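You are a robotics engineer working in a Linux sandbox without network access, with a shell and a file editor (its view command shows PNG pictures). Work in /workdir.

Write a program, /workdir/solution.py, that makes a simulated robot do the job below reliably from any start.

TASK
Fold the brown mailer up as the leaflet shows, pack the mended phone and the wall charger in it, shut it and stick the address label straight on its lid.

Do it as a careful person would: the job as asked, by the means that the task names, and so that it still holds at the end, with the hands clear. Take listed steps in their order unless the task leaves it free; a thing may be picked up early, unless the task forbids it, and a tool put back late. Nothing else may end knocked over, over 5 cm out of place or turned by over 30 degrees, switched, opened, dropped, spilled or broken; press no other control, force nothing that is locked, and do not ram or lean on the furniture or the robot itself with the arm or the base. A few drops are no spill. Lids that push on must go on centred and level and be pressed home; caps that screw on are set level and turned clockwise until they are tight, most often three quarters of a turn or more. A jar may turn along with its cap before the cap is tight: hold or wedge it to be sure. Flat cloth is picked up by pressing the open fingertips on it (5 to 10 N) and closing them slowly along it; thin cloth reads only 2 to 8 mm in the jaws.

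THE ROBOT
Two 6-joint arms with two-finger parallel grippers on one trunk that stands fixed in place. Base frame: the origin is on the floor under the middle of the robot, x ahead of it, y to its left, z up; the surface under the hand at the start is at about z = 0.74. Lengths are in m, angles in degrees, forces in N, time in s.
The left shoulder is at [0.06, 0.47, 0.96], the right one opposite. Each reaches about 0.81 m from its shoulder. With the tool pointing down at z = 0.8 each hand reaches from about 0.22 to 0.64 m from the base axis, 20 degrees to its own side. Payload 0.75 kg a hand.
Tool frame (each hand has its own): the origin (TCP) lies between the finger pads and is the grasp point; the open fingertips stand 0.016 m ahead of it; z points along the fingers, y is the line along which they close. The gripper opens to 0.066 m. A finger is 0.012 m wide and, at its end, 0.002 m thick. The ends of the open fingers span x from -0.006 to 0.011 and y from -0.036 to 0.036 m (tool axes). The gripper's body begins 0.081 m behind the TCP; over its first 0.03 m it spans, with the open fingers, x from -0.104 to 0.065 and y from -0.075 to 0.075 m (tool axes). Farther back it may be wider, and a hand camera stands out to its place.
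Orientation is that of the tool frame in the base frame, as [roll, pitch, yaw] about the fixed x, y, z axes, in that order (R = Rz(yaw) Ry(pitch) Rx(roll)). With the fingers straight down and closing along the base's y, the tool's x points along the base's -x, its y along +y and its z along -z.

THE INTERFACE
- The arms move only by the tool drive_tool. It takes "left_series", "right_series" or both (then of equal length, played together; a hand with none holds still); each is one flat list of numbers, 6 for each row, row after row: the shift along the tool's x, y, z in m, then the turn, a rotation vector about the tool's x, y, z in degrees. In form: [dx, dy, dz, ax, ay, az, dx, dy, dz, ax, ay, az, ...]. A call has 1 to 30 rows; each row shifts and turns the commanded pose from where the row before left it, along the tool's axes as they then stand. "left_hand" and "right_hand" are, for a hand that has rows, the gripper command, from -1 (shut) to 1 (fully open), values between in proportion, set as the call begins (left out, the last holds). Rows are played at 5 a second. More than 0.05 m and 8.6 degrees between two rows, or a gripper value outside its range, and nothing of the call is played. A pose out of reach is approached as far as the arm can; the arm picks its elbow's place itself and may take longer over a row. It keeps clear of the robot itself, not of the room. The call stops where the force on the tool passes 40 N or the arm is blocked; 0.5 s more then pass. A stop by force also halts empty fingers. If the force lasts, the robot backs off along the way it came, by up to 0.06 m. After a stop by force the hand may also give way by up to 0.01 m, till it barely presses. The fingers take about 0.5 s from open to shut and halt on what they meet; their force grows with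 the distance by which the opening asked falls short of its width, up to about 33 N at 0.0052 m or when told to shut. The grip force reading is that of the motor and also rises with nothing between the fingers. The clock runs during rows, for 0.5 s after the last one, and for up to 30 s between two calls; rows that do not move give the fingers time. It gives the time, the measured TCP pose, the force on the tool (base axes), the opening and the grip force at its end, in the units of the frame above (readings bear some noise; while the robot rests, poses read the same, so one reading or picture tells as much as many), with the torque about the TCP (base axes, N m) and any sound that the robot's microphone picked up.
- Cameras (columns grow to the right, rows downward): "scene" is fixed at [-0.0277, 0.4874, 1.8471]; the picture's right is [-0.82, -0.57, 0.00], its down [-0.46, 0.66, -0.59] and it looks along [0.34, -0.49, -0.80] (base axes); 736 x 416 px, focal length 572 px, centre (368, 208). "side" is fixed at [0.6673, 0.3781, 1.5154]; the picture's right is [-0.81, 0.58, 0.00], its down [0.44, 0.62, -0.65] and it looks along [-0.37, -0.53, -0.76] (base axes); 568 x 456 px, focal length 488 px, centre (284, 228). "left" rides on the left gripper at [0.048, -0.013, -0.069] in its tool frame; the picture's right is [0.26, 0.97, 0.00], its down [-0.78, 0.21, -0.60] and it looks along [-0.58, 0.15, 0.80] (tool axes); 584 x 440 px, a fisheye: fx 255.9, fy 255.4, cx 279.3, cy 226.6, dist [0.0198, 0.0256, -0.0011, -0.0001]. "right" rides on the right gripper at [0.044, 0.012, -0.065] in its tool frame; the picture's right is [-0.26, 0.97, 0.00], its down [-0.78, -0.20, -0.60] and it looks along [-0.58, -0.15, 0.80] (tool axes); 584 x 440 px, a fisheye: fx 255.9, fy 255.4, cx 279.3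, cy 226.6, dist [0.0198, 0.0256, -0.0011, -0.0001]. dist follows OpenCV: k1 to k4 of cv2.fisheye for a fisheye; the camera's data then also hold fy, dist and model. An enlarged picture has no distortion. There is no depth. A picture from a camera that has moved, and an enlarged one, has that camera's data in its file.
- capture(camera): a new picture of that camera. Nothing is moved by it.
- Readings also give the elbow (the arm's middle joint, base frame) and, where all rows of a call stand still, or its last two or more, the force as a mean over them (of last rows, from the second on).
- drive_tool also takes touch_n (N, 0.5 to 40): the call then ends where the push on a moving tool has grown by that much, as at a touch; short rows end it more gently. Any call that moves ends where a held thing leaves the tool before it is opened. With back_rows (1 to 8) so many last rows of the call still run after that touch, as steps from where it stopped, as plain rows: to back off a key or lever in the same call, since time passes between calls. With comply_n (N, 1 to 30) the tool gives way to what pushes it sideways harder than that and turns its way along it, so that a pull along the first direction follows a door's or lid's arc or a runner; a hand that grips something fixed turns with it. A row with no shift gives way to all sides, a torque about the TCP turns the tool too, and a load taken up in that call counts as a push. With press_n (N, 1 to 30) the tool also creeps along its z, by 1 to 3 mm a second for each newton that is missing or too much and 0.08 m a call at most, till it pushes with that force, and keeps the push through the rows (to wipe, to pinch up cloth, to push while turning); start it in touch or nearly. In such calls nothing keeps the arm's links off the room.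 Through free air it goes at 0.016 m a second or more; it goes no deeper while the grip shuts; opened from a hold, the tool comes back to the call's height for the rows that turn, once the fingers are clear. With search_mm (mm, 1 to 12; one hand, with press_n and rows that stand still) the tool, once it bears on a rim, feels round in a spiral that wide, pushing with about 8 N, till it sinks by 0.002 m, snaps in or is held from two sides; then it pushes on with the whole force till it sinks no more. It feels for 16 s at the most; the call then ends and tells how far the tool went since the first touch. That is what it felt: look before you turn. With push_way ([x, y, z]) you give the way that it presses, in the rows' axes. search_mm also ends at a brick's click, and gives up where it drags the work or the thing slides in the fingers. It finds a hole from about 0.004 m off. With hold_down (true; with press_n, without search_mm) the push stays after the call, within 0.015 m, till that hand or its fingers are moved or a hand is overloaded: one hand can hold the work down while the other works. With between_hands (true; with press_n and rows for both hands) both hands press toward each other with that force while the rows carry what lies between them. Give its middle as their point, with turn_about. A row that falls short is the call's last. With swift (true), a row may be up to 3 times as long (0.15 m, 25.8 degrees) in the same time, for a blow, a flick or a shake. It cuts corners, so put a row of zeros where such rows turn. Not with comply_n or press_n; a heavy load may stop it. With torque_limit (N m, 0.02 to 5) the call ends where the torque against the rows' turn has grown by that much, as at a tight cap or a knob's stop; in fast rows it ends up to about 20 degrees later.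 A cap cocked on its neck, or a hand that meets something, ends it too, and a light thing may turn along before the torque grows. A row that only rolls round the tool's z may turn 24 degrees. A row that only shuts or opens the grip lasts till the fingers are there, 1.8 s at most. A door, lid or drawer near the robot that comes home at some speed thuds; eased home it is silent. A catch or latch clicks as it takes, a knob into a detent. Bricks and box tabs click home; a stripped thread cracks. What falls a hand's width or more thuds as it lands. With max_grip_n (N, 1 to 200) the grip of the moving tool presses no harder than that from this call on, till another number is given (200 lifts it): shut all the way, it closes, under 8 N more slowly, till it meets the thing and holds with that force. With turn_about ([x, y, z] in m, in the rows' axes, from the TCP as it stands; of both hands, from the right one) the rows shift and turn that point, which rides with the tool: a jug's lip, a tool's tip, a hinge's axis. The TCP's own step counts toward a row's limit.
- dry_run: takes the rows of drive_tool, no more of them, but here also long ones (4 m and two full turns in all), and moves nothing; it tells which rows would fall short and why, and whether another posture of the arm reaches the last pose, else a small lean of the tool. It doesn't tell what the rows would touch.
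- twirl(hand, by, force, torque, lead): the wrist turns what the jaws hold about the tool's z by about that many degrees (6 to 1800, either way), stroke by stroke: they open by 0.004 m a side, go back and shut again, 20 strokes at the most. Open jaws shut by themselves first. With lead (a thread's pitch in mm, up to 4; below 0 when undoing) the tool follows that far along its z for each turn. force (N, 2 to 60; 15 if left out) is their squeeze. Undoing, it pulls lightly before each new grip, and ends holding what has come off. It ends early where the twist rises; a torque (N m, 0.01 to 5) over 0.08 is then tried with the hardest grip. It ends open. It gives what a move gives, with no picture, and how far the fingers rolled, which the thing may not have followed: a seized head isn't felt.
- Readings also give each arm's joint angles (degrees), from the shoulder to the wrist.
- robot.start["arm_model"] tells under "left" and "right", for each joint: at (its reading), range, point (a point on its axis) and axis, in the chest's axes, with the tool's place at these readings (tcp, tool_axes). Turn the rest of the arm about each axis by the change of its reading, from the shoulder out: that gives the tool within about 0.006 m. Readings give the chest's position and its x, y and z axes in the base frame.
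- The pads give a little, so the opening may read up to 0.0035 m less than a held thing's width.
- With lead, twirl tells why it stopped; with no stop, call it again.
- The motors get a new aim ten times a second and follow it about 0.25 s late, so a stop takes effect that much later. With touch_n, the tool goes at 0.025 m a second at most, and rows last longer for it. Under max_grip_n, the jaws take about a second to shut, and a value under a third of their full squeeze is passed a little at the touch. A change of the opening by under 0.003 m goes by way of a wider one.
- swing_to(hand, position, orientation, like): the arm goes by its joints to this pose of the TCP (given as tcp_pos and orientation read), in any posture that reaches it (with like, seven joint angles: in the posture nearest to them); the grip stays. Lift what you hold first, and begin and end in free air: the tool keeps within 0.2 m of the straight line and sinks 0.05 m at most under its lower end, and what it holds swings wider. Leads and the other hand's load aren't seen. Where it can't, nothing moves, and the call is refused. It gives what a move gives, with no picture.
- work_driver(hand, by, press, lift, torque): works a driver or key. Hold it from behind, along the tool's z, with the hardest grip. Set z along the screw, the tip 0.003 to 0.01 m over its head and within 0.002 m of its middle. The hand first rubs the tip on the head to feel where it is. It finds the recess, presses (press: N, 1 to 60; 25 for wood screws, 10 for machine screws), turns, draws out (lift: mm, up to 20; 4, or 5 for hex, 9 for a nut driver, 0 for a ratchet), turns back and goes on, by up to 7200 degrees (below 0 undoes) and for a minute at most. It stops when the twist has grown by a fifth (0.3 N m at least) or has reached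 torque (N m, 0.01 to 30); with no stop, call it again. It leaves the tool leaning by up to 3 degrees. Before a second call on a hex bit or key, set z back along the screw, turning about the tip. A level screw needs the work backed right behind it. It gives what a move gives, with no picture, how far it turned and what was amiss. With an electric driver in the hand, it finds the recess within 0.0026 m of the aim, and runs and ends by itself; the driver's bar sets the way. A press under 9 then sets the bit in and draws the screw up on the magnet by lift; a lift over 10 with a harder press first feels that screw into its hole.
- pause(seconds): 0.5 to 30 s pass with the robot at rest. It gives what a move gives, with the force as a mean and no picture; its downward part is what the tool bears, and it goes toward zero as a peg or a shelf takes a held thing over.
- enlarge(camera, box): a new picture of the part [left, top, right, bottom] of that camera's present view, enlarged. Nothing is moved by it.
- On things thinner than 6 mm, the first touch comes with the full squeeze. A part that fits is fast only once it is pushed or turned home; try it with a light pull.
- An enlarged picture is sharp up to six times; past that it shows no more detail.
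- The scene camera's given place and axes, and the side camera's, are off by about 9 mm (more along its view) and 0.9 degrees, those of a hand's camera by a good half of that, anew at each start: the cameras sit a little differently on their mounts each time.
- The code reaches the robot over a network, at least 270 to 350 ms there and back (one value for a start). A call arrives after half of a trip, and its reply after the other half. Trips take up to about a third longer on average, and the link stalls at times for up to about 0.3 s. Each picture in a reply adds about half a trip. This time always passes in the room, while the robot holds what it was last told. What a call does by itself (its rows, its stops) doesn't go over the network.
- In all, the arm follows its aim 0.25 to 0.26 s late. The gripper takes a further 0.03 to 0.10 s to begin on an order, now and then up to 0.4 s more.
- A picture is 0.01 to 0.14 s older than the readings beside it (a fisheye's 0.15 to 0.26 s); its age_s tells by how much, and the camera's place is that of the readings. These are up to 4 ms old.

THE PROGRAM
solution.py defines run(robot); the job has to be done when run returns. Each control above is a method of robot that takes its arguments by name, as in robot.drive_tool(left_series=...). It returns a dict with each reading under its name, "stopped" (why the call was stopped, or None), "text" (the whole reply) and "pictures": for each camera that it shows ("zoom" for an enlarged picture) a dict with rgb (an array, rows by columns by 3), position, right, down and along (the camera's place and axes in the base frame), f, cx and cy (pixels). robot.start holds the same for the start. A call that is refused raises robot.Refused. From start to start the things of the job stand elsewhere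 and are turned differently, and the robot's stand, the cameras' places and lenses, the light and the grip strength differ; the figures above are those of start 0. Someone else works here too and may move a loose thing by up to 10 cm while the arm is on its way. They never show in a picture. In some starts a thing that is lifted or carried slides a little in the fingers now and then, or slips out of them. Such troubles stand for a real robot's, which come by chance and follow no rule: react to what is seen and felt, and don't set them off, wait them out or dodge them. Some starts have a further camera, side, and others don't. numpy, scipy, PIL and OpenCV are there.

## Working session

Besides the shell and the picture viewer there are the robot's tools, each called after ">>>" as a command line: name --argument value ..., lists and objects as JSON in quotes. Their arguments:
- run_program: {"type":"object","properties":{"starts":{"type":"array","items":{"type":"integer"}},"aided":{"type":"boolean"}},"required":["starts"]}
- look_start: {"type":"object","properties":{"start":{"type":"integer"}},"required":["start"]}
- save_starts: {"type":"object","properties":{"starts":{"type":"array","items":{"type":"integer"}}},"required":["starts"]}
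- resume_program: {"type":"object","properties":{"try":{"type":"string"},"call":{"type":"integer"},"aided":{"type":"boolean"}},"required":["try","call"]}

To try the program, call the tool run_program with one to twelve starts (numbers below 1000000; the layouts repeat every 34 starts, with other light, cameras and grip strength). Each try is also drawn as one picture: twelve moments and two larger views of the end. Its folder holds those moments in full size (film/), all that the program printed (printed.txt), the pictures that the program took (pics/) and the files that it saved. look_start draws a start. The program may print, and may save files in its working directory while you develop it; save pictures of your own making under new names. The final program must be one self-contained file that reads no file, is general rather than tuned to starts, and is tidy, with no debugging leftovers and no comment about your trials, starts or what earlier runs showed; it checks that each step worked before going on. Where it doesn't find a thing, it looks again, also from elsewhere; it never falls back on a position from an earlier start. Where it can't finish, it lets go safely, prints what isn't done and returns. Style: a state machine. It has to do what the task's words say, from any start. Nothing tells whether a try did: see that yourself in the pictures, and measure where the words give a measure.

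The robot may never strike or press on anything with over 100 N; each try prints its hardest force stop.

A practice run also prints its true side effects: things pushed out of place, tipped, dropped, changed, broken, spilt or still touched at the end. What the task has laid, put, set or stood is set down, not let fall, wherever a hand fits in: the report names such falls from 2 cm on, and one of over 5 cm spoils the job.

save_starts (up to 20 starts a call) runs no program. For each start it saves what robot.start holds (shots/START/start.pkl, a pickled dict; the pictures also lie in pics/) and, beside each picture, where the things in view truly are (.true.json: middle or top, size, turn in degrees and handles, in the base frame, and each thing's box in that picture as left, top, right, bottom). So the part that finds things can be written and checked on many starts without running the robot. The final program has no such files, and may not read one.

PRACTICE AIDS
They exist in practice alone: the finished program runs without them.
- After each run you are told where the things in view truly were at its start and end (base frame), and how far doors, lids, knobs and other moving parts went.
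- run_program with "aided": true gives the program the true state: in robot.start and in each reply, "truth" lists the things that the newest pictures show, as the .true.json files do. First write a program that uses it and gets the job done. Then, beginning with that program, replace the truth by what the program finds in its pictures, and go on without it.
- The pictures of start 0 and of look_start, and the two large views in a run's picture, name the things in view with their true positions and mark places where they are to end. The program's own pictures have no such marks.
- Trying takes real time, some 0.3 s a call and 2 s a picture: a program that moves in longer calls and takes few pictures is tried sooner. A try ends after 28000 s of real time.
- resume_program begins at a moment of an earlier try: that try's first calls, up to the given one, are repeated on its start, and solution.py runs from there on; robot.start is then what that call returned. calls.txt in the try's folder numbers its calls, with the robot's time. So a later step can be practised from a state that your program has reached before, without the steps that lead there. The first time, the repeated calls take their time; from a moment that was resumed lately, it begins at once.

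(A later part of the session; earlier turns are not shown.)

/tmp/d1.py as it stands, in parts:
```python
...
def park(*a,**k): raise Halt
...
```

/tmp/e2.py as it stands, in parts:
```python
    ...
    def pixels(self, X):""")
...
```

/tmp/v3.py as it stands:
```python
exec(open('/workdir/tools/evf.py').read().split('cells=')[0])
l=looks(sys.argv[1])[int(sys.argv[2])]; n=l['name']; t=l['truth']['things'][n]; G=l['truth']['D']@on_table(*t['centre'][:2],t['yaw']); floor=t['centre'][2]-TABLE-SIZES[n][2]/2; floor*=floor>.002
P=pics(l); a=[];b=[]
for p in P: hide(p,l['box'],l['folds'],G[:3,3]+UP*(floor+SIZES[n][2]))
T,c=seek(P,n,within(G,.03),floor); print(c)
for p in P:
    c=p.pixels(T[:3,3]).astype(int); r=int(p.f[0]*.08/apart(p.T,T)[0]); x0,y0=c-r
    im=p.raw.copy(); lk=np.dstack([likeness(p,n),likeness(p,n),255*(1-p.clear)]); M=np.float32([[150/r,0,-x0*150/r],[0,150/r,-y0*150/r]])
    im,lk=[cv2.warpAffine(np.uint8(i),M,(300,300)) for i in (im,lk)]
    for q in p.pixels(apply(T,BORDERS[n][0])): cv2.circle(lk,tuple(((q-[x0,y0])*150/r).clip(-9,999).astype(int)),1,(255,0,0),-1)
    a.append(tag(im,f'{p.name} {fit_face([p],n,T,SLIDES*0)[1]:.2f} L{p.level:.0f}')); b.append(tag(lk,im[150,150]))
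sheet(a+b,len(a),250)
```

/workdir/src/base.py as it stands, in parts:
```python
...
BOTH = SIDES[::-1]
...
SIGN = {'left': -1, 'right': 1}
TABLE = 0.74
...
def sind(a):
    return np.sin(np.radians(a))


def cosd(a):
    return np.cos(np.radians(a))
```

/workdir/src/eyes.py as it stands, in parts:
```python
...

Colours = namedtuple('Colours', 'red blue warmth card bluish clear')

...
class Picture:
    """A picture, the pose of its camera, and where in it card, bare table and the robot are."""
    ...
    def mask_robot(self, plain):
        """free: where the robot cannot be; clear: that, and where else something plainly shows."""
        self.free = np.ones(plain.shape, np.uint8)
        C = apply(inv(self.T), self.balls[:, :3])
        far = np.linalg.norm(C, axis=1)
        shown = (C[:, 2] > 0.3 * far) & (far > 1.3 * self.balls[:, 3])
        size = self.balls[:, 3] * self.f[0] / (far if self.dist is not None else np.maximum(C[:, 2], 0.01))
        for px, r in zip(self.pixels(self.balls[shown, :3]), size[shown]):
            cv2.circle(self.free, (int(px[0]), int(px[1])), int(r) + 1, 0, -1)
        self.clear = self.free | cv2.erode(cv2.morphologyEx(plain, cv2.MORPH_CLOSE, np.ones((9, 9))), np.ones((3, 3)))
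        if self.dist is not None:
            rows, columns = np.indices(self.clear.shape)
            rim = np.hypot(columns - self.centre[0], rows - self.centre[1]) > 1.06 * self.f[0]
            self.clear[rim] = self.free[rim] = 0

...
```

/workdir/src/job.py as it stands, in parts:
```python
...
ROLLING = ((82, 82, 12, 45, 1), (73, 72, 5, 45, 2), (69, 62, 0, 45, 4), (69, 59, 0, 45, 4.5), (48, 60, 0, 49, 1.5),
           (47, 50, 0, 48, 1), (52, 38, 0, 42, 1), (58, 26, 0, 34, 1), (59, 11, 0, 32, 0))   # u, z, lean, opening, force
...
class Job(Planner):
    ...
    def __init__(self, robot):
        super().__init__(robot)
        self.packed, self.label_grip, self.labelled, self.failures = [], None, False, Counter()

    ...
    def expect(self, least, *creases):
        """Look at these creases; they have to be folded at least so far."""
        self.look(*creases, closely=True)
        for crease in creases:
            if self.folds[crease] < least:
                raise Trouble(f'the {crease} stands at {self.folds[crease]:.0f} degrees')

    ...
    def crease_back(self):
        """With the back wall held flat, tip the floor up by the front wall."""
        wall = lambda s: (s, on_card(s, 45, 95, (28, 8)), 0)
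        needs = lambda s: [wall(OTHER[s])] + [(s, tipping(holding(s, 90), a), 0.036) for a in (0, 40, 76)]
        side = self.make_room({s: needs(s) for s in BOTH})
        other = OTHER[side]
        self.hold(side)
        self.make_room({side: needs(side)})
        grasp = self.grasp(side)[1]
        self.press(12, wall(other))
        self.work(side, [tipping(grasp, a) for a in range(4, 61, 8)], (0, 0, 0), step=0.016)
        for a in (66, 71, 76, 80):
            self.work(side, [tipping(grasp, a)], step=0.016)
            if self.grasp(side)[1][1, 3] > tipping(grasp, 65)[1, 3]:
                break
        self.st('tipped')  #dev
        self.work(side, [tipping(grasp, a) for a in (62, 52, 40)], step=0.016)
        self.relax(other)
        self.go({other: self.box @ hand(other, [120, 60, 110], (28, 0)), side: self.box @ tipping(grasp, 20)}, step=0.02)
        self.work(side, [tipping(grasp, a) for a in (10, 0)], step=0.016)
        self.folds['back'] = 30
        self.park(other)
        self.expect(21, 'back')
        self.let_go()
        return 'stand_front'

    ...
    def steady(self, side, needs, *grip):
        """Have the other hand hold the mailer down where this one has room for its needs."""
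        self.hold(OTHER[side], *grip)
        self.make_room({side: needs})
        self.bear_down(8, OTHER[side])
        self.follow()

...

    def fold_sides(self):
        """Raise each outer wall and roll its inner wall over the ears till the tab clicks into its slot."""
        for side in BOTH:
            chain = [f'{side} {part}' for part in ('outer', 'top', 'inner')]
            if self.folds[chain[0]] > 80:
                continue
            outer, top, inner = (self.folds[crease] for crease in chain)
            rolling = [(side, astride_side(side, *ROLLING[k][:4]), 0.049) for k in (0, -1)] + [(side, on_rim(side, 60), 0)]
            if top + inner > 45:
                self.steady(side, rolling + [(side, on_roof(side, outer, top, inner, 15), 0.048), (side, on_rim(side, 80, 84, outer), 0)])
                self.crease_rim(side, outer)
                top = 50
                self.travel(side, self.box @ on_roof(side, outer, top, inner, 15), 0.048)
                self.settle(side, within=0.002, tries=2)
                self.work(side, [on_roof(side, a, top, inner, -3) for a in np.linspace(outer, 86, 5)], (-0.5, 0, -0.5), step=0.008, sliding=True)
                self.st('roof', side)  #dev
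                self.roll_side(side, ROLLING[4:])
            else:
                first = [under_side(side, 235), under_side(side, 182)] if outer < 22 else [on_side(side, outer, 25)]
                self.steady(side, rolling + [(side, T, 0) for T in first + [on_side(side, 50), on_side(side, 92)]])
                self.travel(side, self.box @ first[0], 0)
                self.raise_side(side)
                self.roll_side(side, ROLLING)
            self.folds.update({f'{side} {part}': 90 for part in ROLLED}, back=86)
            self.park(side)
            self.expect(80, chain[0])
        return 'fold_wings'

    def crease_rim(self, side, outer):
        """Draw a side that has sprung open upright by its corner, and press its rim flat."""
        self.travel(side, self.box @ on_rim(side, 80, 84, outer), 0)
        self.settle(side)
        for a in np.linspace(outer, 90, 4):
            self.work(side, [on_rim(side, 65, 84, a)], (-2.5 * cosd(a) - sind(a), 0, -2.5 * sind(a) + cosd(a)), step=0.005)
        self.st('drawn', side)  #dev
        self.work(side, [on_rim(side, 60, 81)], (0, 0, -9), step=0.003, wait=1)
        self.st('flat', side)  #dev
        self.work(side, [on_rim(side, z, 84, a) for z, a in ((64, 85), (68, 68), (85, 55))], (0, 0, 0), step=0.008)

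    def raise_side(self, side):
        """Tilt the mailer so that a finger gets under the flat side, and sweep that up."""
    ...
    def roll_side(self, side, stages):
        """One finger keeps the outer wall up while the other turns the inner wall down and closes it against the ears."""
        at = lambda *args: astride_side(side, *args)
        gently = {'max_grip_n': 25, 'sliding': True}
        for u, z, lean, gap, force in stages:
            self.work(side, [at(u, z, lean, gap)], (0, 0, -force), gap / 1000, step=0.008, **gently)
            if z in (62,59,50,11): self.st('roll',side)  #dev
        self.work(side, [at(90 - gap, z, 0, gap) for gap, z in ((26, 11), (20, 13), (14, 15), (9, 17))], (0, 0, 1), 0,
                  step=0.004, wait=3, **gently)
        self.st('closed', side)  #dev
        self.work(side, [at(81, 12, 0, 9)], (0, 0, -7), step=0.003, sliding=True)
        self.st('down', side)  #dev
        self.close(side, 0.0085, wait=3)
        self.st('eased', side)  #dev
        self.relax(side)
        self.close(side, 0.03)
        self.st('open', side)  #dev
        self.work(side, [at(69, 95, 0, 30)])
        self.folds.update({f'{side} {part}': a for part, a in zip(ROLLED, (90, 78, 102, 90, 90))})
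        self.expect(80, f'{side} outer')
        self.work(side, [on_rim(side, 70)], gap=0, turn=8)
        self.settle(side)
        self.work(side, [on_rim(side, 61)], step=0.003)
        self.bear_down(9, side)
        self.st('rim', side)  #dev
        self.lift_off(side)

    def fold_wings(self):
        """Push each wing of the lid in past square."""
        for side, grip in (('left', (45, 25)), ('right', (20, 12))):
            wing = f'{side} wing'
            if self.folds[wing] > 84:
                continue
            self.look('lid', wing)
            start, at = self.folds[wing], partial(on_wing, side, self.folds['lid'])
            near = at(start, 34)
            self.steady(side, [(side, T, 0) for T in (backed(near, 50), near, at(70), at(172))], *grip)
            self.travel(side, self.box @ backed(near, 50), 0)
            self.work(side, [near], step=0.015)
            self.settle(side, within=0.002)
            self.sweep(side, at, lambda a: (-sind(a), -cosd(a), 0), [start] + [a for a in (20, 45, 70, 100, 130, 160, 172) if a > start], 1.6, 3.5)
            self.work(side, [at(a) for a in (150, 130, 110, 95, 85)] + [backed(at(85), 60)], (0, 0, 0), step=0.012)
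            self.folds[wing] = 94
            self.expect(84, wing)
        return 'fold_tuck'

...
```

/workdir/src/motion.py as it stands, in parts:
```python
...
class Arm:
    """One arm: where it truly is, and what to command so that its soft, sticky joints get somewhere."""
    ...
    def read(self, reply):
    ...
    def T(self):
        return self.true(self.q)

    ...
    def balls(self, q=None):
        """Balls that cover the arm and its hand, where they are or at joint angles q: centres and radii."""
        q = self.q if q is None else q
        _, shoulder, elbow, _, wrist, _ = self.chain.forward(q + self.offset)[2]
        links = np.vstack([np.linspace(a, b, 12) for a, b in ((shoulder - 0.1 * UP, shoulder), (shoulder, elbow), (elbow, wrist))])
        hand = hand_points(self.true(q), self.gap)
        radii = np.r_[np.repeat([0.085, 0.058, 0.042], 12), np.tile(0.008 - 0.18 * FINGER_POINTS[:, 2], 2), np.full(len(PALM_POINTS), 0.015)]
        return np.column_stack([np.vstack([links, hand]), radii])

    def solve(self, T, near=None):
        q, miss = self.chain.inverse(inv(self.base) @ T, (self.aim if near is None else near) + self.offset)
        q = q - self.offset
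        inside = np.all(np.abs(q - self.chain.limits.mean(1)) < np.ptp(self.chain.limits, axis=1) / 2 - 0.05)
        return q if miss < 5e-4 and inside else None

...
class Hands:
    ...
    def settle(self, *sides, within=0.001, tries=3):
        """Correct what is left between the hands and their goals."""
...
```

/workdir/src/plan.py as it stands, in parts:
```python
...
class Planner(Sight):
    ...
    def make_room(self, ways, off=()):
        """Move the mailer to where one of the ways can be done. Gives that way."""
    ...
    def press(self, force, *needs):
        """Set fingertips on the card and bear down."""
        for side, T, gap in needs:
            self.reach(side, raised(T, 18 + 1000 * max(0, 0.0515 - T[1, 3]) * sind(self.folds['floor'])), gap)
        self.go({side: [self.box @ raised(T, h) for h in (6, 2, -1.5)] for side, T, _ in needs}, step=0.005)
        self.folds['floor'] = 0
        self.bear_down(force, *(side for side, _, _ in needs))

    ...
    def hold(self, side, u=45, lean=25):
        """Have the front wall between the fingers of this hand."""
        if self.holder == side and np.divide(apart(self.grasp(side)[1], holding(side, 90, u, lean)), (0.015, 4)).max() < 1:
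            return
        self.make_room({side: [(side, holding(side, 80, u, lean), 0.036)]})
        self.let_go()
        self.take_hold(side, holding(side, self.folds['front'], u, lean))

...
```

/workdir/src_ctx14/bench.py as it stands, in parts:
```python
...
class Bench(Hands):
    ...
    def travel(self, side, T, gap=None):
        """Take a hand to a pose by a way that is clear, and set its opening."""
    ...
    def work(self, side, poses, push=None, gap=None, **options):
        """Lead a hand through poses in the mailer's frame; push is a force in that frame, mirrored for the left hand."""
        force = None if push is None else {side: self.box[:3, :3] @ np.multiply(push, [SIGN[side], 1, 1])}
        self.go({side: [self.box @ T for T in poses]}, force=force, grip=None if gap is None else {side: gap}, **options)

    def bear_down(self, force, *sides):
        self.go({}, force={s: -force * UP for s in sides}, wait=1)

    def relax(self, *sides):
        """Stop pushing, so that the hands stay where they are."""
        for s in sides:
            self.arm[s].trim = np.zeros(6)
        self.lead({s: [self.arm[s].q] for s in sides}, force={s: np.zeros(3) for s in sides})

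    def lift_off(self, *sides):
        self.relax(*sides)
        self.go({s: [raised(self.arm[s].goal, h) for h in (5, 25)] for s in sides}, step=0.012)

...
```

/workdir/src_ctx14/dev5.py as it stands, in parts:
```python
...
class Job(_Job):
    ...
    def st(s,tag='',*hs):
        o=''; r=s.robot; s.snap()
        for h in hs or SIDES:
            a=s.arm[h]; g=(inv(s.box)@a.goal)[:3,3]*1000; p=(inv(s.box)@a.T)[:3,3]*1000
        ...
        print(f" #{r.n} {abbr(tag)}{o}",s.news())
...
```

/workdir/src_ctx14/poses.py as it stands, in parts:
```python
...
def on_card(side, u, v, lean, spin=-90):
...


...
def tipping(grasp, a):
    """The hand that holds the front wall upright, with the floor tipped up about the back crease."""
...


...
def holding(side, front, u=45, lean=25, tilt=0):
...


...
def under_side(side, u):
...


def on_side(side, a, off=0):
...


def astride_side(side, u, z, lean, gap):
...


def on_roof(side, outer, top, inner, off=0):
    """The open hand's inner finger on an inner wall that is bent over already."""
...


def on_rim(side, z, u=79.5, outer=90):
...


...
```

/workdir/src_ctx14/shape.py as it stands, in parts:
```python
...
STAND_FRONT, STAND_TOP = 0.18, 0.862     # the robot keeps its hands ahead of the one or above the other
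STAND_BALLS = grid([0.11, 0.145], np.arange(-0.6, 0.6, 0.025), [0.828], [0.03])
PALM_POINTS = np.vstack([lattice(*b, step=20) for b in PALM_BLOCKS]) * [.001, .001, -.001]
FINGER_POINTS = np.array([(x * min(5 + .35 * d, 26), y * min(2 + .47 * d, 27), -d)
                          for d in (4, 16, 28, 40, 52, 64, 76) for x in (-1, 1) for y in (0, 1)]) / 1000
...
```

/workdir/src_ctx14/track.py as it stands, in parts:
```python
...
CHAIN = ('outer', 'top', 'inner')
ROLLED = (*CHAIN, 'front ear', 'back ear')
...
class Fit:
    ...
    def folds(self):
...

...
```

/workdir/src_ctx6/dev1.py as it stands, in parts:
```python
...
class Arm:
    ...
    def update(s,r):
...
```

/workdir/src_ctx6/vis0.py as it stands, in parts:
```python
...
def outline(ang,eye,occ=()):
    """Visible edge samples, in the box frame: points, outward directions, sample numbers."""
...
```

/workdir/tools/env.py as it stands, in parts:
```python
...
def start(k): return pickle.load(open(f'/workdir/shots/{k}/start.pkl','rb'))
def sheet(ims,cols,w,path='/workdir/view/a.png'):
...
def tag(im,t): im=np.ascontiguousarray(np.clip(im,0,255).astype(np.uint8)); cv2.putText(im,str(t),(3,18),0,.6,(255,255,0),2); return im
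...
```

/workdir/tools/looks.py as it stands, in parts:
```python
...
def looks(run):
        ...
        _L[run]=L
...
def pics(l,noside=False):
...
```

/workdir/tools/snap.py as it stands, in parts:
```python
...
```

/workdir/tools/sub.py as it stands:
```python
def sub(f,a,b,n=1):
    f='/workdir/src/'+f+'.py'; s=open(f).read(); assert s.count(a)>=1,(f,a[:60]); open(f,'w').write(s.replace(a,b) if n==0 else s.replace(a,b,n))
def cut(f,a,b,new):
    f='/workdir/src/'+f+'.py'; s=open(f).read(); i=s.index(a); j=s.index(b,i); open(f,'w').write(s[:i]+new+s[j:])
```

```bash
cd /workdir; export OMP_NUM_THREADS=1; grep -B7 -A6 "#207 STOP" runs/085_start3/out.txt | cut -c1-200; grep -B6 -A6 "#238 STOP" runs/085_start2/out.txt | cut -c1-200; grep -B6 -A4 "#561 STOP" runs/085_start4/out.txt | cut -c1-200;  grep -B6 -A8 "#617 STOP" runs/085_start6/out.txt | cut -c1-200; python3 tools/tr.py 085_start3 200 207;  python3 tools/tr.py 085_start2 231 238; python3 /tmp/v3.py 085_start6 96
```

```text
  #190 look21 b0.96 mv(0,5,-3) front>82/0.9 Lfear>-9 Rfear>-10
== #190 t300 stand_front
== #190 t300 crease_back
room left None 16
room left None 16
  #201 look23 b0.96 mv(1,-6,-0)
room left None 15
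  #207 STOP stopped in row 1 (left hand): the force on the tool passed its limit at 40 N (the readings
  !! [('crease_back', 2054), ('work', 1385), ('go', 324)] box(-7,17,-5,t22) back=10 Rbear=9 lid=9 Rwing=10 Router=2 Rtop=3 Lfear=-10 front=77 Rfear=-10
crease_back: stopped in row 1 (left hand): the force on the tool passed its limit at 40 N (the readings are from after the stop); the commanded pose is now the measured one
  #219 look24 b0.98 mv(-9,18,-5) front>82
== #225 t356 crease_back
room left [ 312.5   80.  -100. ] 16
  #244 look28 b0.97 mv(-2,9,-6)
== #220 t333 crease_back
room right None 16
room right None 16
  #225 look25 b0.97 BAD{'Lfear': (0, -14)}
  #232 look26 b0.97 mv(1,-6,-0) BAD{'Lfear': (0, -14)}
room right None 16
  #238 STOP stopped in row 1 (right hand): the force on the tool passed its limit at 40 N (the reading
  !! [('crease_back', 2054), ('work', 1385), ('go', 324)] box(8,15,6,t22) Louter=3 Lfear=-14 Ltop=3 Lbear=10 front=80 back=9 Lwing=11 lid=9 Rfear=-14
crease_back: stopped in row 1 (right hand): the force on the tool passed its limit at 40 N (the readings are from after the stop); the commanded pose is now the measured one
  #250 look27 b0.97 mv(10,17,4) front>82 Lfear>-10
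== #256 t385 crease_back
room right [ 300. -120.  -70.] 16
  #275 look31 b0.97 mv(4,6,4)
 #552 roll l -95,-4,59 e(-4,4,-0) g44.4/0 Ltop=99
 #554 roll l -72,-7,52 e(-1,1,2) g48.7/0 
 #557 roll l -75,-8,13 e(-0,-0,2) g34.2/0 Linner=56
 #558 closed l -86,-10,15 e(-0,-2,-2) g8.2/24 box(-0,-1,0,t1) Ltop=70 Linner=110
 #559 down l -86,-9,15 e(-0,-1,3) g8.2/23 
 #560 eased l -86,-10,15 e(-1,-2,3) g12.5/0 Ltop=78 Linner=101
  #561 STOP stopped in row 1 (left hand): the held thing left the tool; the commanded pose is now the 
  #562 SOUND click
  !! [('fold_sides', 2196), ('roll_side', 2252), ('relax', 1394)] box(-0,-3,2) Ltop=83 Linner=97
fold_sides: stopped in row 1 (left hand): the held thing left the tool; the commanded pose is now the measured one
  #573 look58 b0.73 Ltop>91 Linner>91 BAD{'Lfear': (76, 89)}
 #610 roll r 72,-8,50 e(1,0,-0) g48.3/0 
 #613 roll r 73,-8,13 e(-2,0,2) g33.8/0 Rinner=55
 #614 closed r 85,-9,15 e(-1,-1,-2) g8.3/24 box(0,0,-0,t2) Rinner=110 Rtop=70
 #615 down r 85,-8,13 e(-0,-0,1) g8.3/23 
  #616 SOUND click
 #616 eased r 86,-13,6 e(1,-5,-6) g9.7/1 Rinner=99 Rtop=82
  #617 STOP stopped in row 1 (right hand): the held thing left the tool; the commanded pose is now the
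  #619 STOP stopped (right hand): the held thing left the tool; the commanded pose is now the measured
  !! [('fold_sides', 2196), ('roll_side', 2252), ('relax', 1394)] box(-1,-2,-1) Rinner=96
fold_sides: stopped in row 1 (right hand): the held thing left the tool; the commanded pose is now the measured one
  #629 look72 b0.81 mv(-2,-4,-0) Rtop>89 Rinner>88
route 10 -2
== #636 t941 fold_sides
room right None 16
room left [ 337.5 -120.   -90. ] 16
202 l [-45. -51.  32.] g2/33 F[-1.  3.  4.] r*[47. 93. 22.] g0/25 F[7. 2. 4.]  
203 l [-45. -51.  32.] g2/33 F[0. 2. 4.] r*[46. 92.  3.] g0/26 F[ 7. -0.  5.]  
204 l [-45. -51.  32.] g2/33 F[-0.  2.  4.] r*[46. 93.  3.] g0/26 F[ 1.  1. 12.]  
205 l*[-42. -25.  98.] g3/33 F[  2. -31.  -9.] r [46. 98. 10.] g0/26 F[12.  5. 28.]  
206 l*[-44. -18. 101.] g3/33 F[  0. -36.  -8.] r [ 45. 101.  11.] g0/26 F[14.  6. 30.]  
207 l*[-47. -16. 101.] g2/34 F[-2. -1. -0.] r [ 45. 105.  12.] g0/26 F[3. 1. 5.]  stopped in row 1 (left hand): the force 
233 l*[-46.  93.  22.] g0/26 F[-7.  3.  4.] r [ 44. -52.  32.] g2/33 F[-1.  3. -0.]  
234 l*[-46.  93.   3.] g0/26 F[-8.  3.  6.] r [ 45. -52.  32.] g2/33 F[0. 3. 0.]  
235 l*[-45.  93.   2.] g0/26 F[-5.  1. 15.] r [ 45. -52.  32.] g2/33 F[ 0.  2. -0.]  
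236 l [-44.  98.  10.] g0/26 F[-17.   7.  33.] r*[ 41. -27.  99.] g3/34 F[ -4. -30. -10.]  
237 l [-44. 100.  11.] g0/26 F[-17.   8.  32.] r*[ 44. -21. 101.] g3/33 F[ -3. -35. -10.]  
238 l [-43. 103.  13.] g0/26 F[-5.  2.  5.] r*[ 46. -19. 101.] g2/33 F[ 1. -3. -0.]  stopped in row 1 (right hand): the force
0.3077571645060816
```

View /workdir/view/a.png

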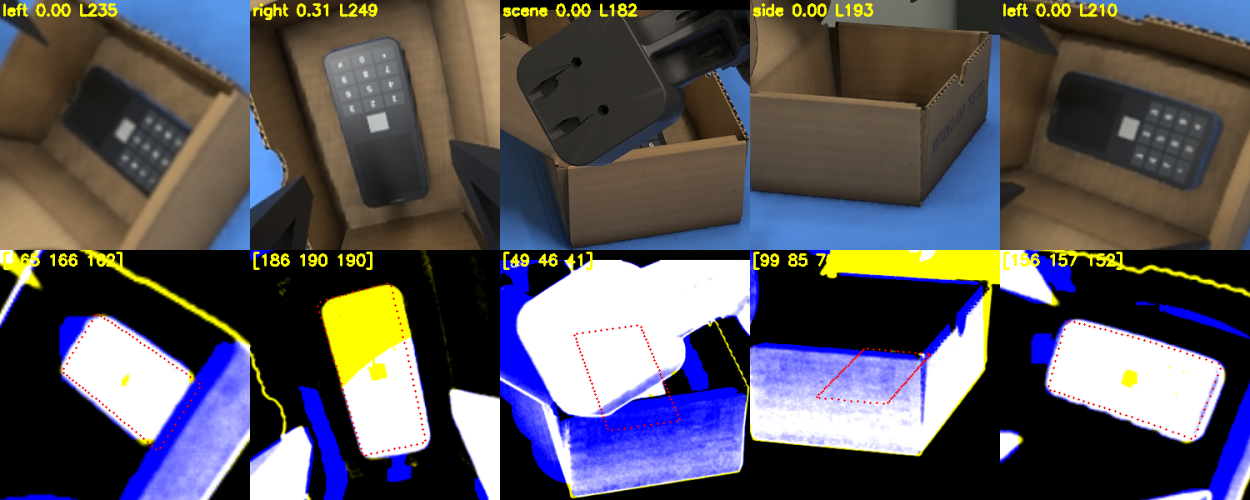

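```bash
cd /workdir; export OMP_NUM_THREADS=1; cat tools/tr.py; for s in 7 24 25 4 6 1 9 30 3 2; do n=$(grep " tipped" runs/085_start$s/out.txt | head -1 | sed 's/ #\([0-9]*\).*/\1/'); echo "## $s $(grep ' tipped' runs/085_start$s/out.txt | head -1 | cut -c1-220)"; grep -B3 " tipped" runs/085_start$s/out.txt | grep "^room" | tail -1 >/dev/null; python3 tools/tr.py 085_start$s $((n-3)) $n | cut -c1-110; done
```

```text
# python3 tools/tr.py RUN N0 N1 : fingertip places in the box frame (of the last look before N0)
exec(open('/workdir/tools/env.py').read()); import zlib
np.set_printoptions(precision=0,suppress=True)
run,n0,n1=sys.argv[1],int(sys.argv[2]),int(sys.argv[3])
log,looks=pickle.load(open(f'/workdir/runs/{run}/log.pkl','rb')); snaps,keep=pickle.load(open(f'/workdir/runs/{run}/snaps.pkl','rb'))
st=pickle.loads(zlib.decompress(keep)); d=pickle.loads(zlib.decompress(snaps[max(k for k in snaps if k<=n1)]))
arms={s:Arm(s,{**start(0),**st}) for s in SIDES}
for s in SIDES: arms[s].offset,arms[s].base=d['arms'][s]['offset'],d['arms'][s]['base']
for n,c,a,r in log:
    if n0<=n<=n1 and c in('drive_tool','swing_to'):
        L=[l for l in looks if l['pics'][0][0]<n][-1]; box=L['truth']['box'] if L['truth'] else L['box']; o=f'{n} '
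        for s in SIDES:
            arms[s].read(r); T=inv(box)@arms[s].T; o+=f"{s[0]}{'*' if s+'_series' in a else ' '}{T[:3,3]*1000} g{arms[s].gap*1000:.0f}/{arms[s].squeeze:.0f} F{box[:3,:3].T@r[s+'_force']} "
        print(o,(r['stopped'] or '')[:40])
## 7  #205 tipped l -45,96,3 e(0,1,0) g0.0/26 r 45,11,127 e(-0,-7,-3) g1.9/32 box(1,1,1,t65) Lfear=-0 back=64 front=27 Rfear=-0
202 l*[-45.  96.   3.] g0/26 F[-4. -5. 17.] r [ 44. -52.  32.] g2/33 F[ 2. -1.  2.]  
203 l [-45.  96.   4.] g0/26 F[-4. -2. 15.] r*[ 45.  -9. 118.] g2/33 F[  7. -11.   1.]  
204 l [-45.  96.   3.] g0/26 F[-2. -3. 16.] r*[ 45.   1. 123.] g2/34 F[  7. -13.   1.]  
205 l [-45.  96.   3.] g0/26 F[-1. -3. 18.] r*[ 45.  11. 127.] g2/32 F[  6. -13.   1.]  
## 24  #335 tipped l -46,96,3 e(-1,1,0) g0.0/26 r 46,9,125 e(0,-9,-4) g1.9/34 box(1,2,1,t63) Rfear=-10 back=62 Lfear=-10 front=29
332 l*[-46.  95.   3.] g0/26 F[ 0. -6. 19.] r [ 44. -52.  32.] g2/33 F[ 5. -3.  2.]  
333 l [-46.  95.   3.] g0/25 F[ 1. -4. 19.] r*[ 45. -10. 115.] g2/33 F[ 18. -13.   1.]  
334 l [-46.  95.   3.] g0/26 F[-0. -3. 18.] r*[ 45.  -0. 121.] g2/33 F[ 20. -13.   0.]  
335 l [-46.  95.   3.] g0/26 F[ 1. -3. 18.] r*[ 45.   8. 125.] g2/34 F[ 18. -14.  -1.]  
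## 25  #263 tipped l -46,95,3 e(-1,-0,0) g0.0/25 r 47,13,125 e(2,-5,-3) g2.0/33 box(2,2,1,t65) Rfear=-9 front=28 Lfear=-9 back=64
260 l*[-47.  94.   3.] g0/26 F[-4. -3. 15.] r [ 45. -51.  31.] g2/33 F[ 3. -3.  2.]  
261 l [-46.  95.   3.] g0/26 F[-1. -1. 16.] r*[ 48.  -5. 115.] g2/33 F[  7. -13.   1.]  
262 l [-46.  95.   3.] g0/25 F[-1. -1. 16.] r*[ 48.   5. 121.] g2/33 F[  7. -12.   1.]  
263 l [-46.  95.   3.] g0/25 F[-2. -1. 15.] r*[ 48.  14. 125.] g2/33 F[  6. -12.   1.]  
## 4  #257 tipped l -45,96,4 e(0,1,1) g0.0/25 r 47,13,125 e(1,-5,-4) g2.1/34 box(2,2,1,t65) back=65 Lfear=-5 front=27 Rfear=-5
254 l*[-45.  95.   4.] g0/25 F[-4. -3. 16.] r [ 45. -51.  31.] g2/33 F[ 4. -3.  3.]  
255 l [-45.  96.   4.] g0/24 F[-2. -4. 16.] r*[ 47.  -8. 116.] g2/32 F[  7. -14.   2.]  
256 l [-45.  96.   3.] g0/25 F[-3. -3. 14.] r*[ 47.   4. 121.] g2/33 F[  8. -16.   2.]  
257 l [-45.  96.   4.] g0/25 F[-3. -3. 16.] r*[ 47.  13. 125.] g2/34 F[  7. -15.   1.]  
## 6  #274 tipped l -43,95,3 e(2,-0,0) g0.0/25 r 44,11,128 e(-0,-7,-3) g2.0/33 box(-0,1,1,t65) Lfear=-2 back=63 front=28 Rfear=-2
271 l*[-43.  93.   2.] g0/26 F[-1. -5. 15.] r [ 44. -51.  34.] g2/33 F[ 3. -1.  1.]  
272 l [-43.  94.   3.] g0/25 F[ 1. -2. 15.] r*[ 45.  -7. 119.] g2/33 F[ 11. -10.   1.]  
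273 l [-43.  94.   3.] g0/25 F[-0. -3. 15.] r*[ 45.   2. 123.] g2/33 F[ 10. -10.   2.]  
274 l [-43.  94.   3.] g0/25 F[-0. -3. 15.] r*[ 45.  11. 128.] g2/33 F[ 11. -11.   1.]  
## 1  #255 tipped l -46,97,2 e(-1,2,-0) g0.0/26 r 45,12,125 e(1,-6,-4) g1.6/33 box(1,3,1,t64) Lfear=-12 back=62 front=29 Rfear=-12
252 l*[-45.  96.   2.] g0/26 F[-3. -4. 14.] r [ 44. -51.  32.] g2/33 F[ 3. -2.  1.]  
253 l [-46.  97.   3.] g0/26 F[ 2.  0. 14.] r*[ 45.  -7. 116.] g2/33 F[  5. -10.  -0.]  
254 l [-46.  97.   3.] g0/26 F[ 1.  0. 14.] r*[ 45.   3. 123.] g2/33 F[  7. -10.   0.]  
255 l [-46.  97.   2.] g0/26 F[ 3.  1. 12.] r*[ 45.  11. 125.] g2/33 F[  8. -10.   2.]  
## 9  #350 tipped l -45,95,2 e(0,-0,-1) g0.0/26 r 47,12,126 e(1,-6,-3) g2.0/33 box(2,3,1,t64) Lfear=-9 front=28 back=62 Rfear=-9
347 l*[-45.  93.   1.] g0/25 F[-3. -2. 12.] r [ 45. -52.  32.] g2/32 F[ 2. -2.  3.]  
348 l [-45.  94.   2.] g0/26 F[-3. -1. 13.] r*[ 47.  -8. 117.] g2/33 F[  6. -13.   1.]  
349 l [-45.  94.   2.] g0/26 F[-0.  1. 12.] r*[ 47.   2. 123.] g2/33 F[  6. -12.   1.]  
350 l [-44.  94.   2.] g0/26 F[-0.  0. 12.] r*[ 47.  11. 126.] g2/33 F[  6. -13.   1.]  
## 30  #319 tipped l -47,14,125 e(-1,-5,-4) g2.1/28 r 43,96,3 e(-2,1,0) g0.0/22 box(-2,3,-2,t65) Lfear=-10 front=28 back=64 Rfear=-10
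316 l [-45. -52.  32.] g2/28 F[-3. -1.  3.] r*[43. 95.  3.] g0/21 F[ 5. -4. 20.]  
317 l*[-48.  -8. 115.] g2/28 F[ -8. -12.   1.] r [42. 96.  3.] g0/22 F[ 5. -5. 18.]  
318 l*[-47.   3. 121.] g2/28 F[ -8. -11.   1.] r [42. 96.  3.] g0/22 F[ 5. -4. 18.]  
319 l*[-47.  13. 125.] g2/28 F[ -8. -12.   2.] r [42. 96.  3.] g0/22 F[ 5. -3. 18.]  
## 3  #303 tipped l -45,14,126 e(-1,-4,-3) g1.8/33 r 44,96,2 e(-1,1,-0) g0.0/26 box(-2,3,-1,t65) back=65 Rbear=1 lid=1 Rwing=1 Router=0 Rtop=1 front=27
300 l [-43. -51.  32.] g2/33 F[-2. -3.  3.] r*[44. 95.  2.] g0/26 F[ 1. -1. 16.]  
301 l*[-45.  -5. 117.] g2/33 F[ -9. -12.   0.] r [44. 95.  3.] g0/26 F[ 2. -1. 16.]  
302 l*[-45.   4. 122.] g2/33 F[ -9. -11.   1.] r [44. 95.  3.] g0/26 F[ 1. -1. 16.]  
303 l*[-45.  13. 126.] g2/33 F[ -9. -12.   1.] r [44. 95.  2.] g0/26 F[ 2. -1. 15.]  
## 2  #312 tipped l -45,97,3 e(0,2,0) g0.3/26 r 44,12,127 e(-0,-5,-2) g2.2/34 box(0,1,0,t66) Louter=0 Ltop=1 Lbear=0 front=27 back=64 Lwing=1 lid=2
309 l*[-44.  96.   2.] g0/26 F[-4. -0. 15.] r [ 44. -52.  32.] g2/33 F[ 1. -1.  1.]  
310 l [-44.  97.   3.] g0/26 F[-2. -1. 16.] r*[ 45.  -8. 119.] g2/33 F[  4. -10.  -0.]  
311 l [-44.  97.   3.] g0/26 F[-3. -0. 14.] r*[ 44.   3. 124.] g2/33 F[  4. -10.   2.]  
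312 l [-44.  97.   3.] g0/26 F[-2.  0. 14.] r*[ 44.  12. 127.] g2/34 F[  3. -10.   2.]  
```

```bash
cd /workdir; export OMP_NUM_THREADS=1; cat > /tmp/e4.py <<'E'
exec(open('/workdir/tools/sub.py').read())
sub('motion',"""        \"\"\"Balls that cover the arm and its hand, where they are or at joint angles q: centres and radii.\"\"\"""",
"""        \"\"\"Balls that cover the arm and its hand, where they are or at joint angles q: centres, radii and the finger that they outline.\"\"\"""")
cut('motion',"        radii = np.r_[np.repeat([0.085","    def solve","""        counts = [12, 12, 12, len(FINGER_POINTS), len(FINGER_POINTS), len(PALM_POINTS)]
        first = 2 + SIGN[self.side]
        return np.column_stack([np.vstack([links, hand]), np.repeat([0.085, 0.058, 0.042, 0.005, 0.005, 0.015], counts),
                                np.repeat([0, 0, 0, first, first + 1, 0], counts)])

""")
sub('shape',"[0.828], [0.03])","[0.828], [0.03], [0])")
cut('eyes',"        for px, r in zip(self.pixels(self.balls[shown","        self.clear = self.free |","""        centres, size, fingers = self.pixels(self.balls[shown, :3]), size[shown], self.balls[shown, 4]
        for px, r in zip(centres, size):
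            cv2.circle(self.free, (int(px[0]), int(px[1])), int(r) + 1, 0, -1)
        for finger in set(fingers) - {0}:
            rims = centres[fingers == finger, None] + size[fingers == finger, None, None] * RING
            cv2.fillConvexPoly(self.free, cv2.convexHull(np.int32(rims.reshape(-1, 2))), 0)
""")
sub('eyes',"Colours = namedtuple","RING = np.column_stack([cosd(np.arange(0, 360, 45)), sind(np.arange(0, 360, 45))])\nColours = namedtuple")
sub('bench',"force={s: np.zeros(3) for s in sides})","force={s: np.zeros(3) for s in sides}, sliding=True)")
sub('job',"wall = lambda s: (s, on_card(s, 45, 95, (28, 8)), 0)","wall = lambda s: (s, on_card(s, 20, 95, (28, 8)), 0)")
sub('job',"tipping(holding(s, 90), a)","tipping(holding(s, 90, 15), a)")
sub('job',"        self.hold(side)\n        self.make_room({side: needs(side)})","        self.hold(side, 15)\n        self.make_room({side: needs(side)})")
sub('job',"self.press(12, wall(other))","self.press(14, wall(other))")
cut('job',"    def fold_sides(self):","    def crease_rim","""    def fold_sides(self):
        \"\"\"Raise each outer wall and roll its inner wall over the ears till the tab clicks into its slot.\"\"\"
        for side in BOTH:
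            if self.folds[f'{side} outer'] < 80:
                self.pressed.discard(side)
                self.fold_side(side)
            if side not in self.pressed:
                self.press_rim(side)
                self.pressed.add(side)
        return 'fold_wings'

    def fold_side(self, side):
        \"\"\"Roll a side in, from flat or from where it has sprung back to.\"\"\"
        outer, top, inner = (self.folds[f'{side} {part}'] for part in CHAIN)
        rolling = [(side, astride_side(side, *ROLLING[k][:4]), 0.049) for k in (0, -1)] + [(side, on_rim(side, 60), 0)]
        if top + inner > 45:
            self.steady(side, rolling + [(side, on_roof(side, outer, top, inner, 15), 0.048), (side, on_rim(side, 80, 84, outer), 0)])
            self.crease_rim(side, outer)
            self.travel(side, self.box @ on_roof(side, outer, 50, inner, 15), 0.048)
            self.settle(side, within=0.002, tries=2)
            self.work(side, [on_roof(side, a, 50, inner, -3) for a in np.linspace(outer, 86, 5)], (-0.5, 0, -0.5), step=0.008, sliding=True)
            self.st('roof', side)  #dev
            self.roll_side(side, ROLLING[4:])
        else:
            first = [under_side(side, 235), under_side(side, 182)] if outer < 22 else [on_side(side, outer, 25)]
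            self.steady(side, rolling + [(side, T, 0) for T in first + [on_side(side, 50), on_side(side, 92)]])
            self.travel(side, self.box @ first[0], 0)
            self.raise_side(side)
            self.roll_side(side, ROLLING)

    def press_rim(self, side):
        \"\"\"Press a rolled side's rim down, so that its tab goes home.\"\"\"
        if self.arm[side].T[2, 3] > TABLE + 0.12:
            self.steady(side, [(side, on_rim(side, 60), 0)])
        self.travel(side, self.box @ on_rim(side, 74), 0)
        self.settle(side)
        self.work(side, [on_rim(side, 68), on_rim(side, 61)], step=0.004)
        self.bear_down(9, side)
        self.st('rim', side)  #dev
        self.lift_off(side)
        self.folds.update({f'{side} {part}': 90 for part in ROLLED}, back=86)
        self.park(side)
        self.expect(80, f'{side} outer')

""")
cut('job',"        self.work(side, [on_rim(side, 70)], gap=0, turn=8)","    def fold_wings","\n")
sub('job',"self.packed, self.label_grip, self.labelled, self.failures = [], None, False, Counter()","self.pressed, self.packed, self.label_grip, self.labelled, self.failures = set(), [], None, False, Counter()")
E
python3 /tmp/e4.py; cat >> tools/env.py <<'E'
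_Pinit=Picture.__init__
def _pi(s,data,T,balls):
    if balls.shape[1]==4:
        balls=np.c_[balls,np.zeros(len(balls))]; n=len(FINGER_POINTS); per=36+2*n+len(PALM_POINTS)
        for a in (0,1):
            k=len(balls)-(2-a)*per+36; balls[k:k+2*n,3]=Arm('left',_S0).balls()[36,3]; balls[k:k+2*n,4]=np.repeat([1+2*a,2+2*a],n)
    _Pinit(s,data,T,balls)
Picture.__init__=_pi; _S0=start(0)
E
cat > /tmp/v4.py <<'E'
exec(open('/workdir/tools/looks.py').read())
ims=[]
for a in sys.argv[2:]:
    run,i,*names=a.split(':'); l=looks(run)[int(i)]
    for p in pics(l):
        if not names or p.name[:2] in names:
            im=np.clip(p.raw*1.5,0,255).astype(np.uint8); cv2.drawContours(im,cv2.findContours(p.free,cv2.RETR_LIST,cv2.CHAIN_APPROX_NONE)[0],-1,(255,0,0),1); ims.append(tag(im,a))
sheet(ims,int(sys.argv[1]),1800//int(sys.argv[1]))
E
python3 /tmp/v4.py 4 085_start6:96:le:ri:sc 085_start24:65:le:ri 085_start25:75:le:ri 085_start7:107:le:ri 085_start4:86:le:ri
```

```text
(no output)
```

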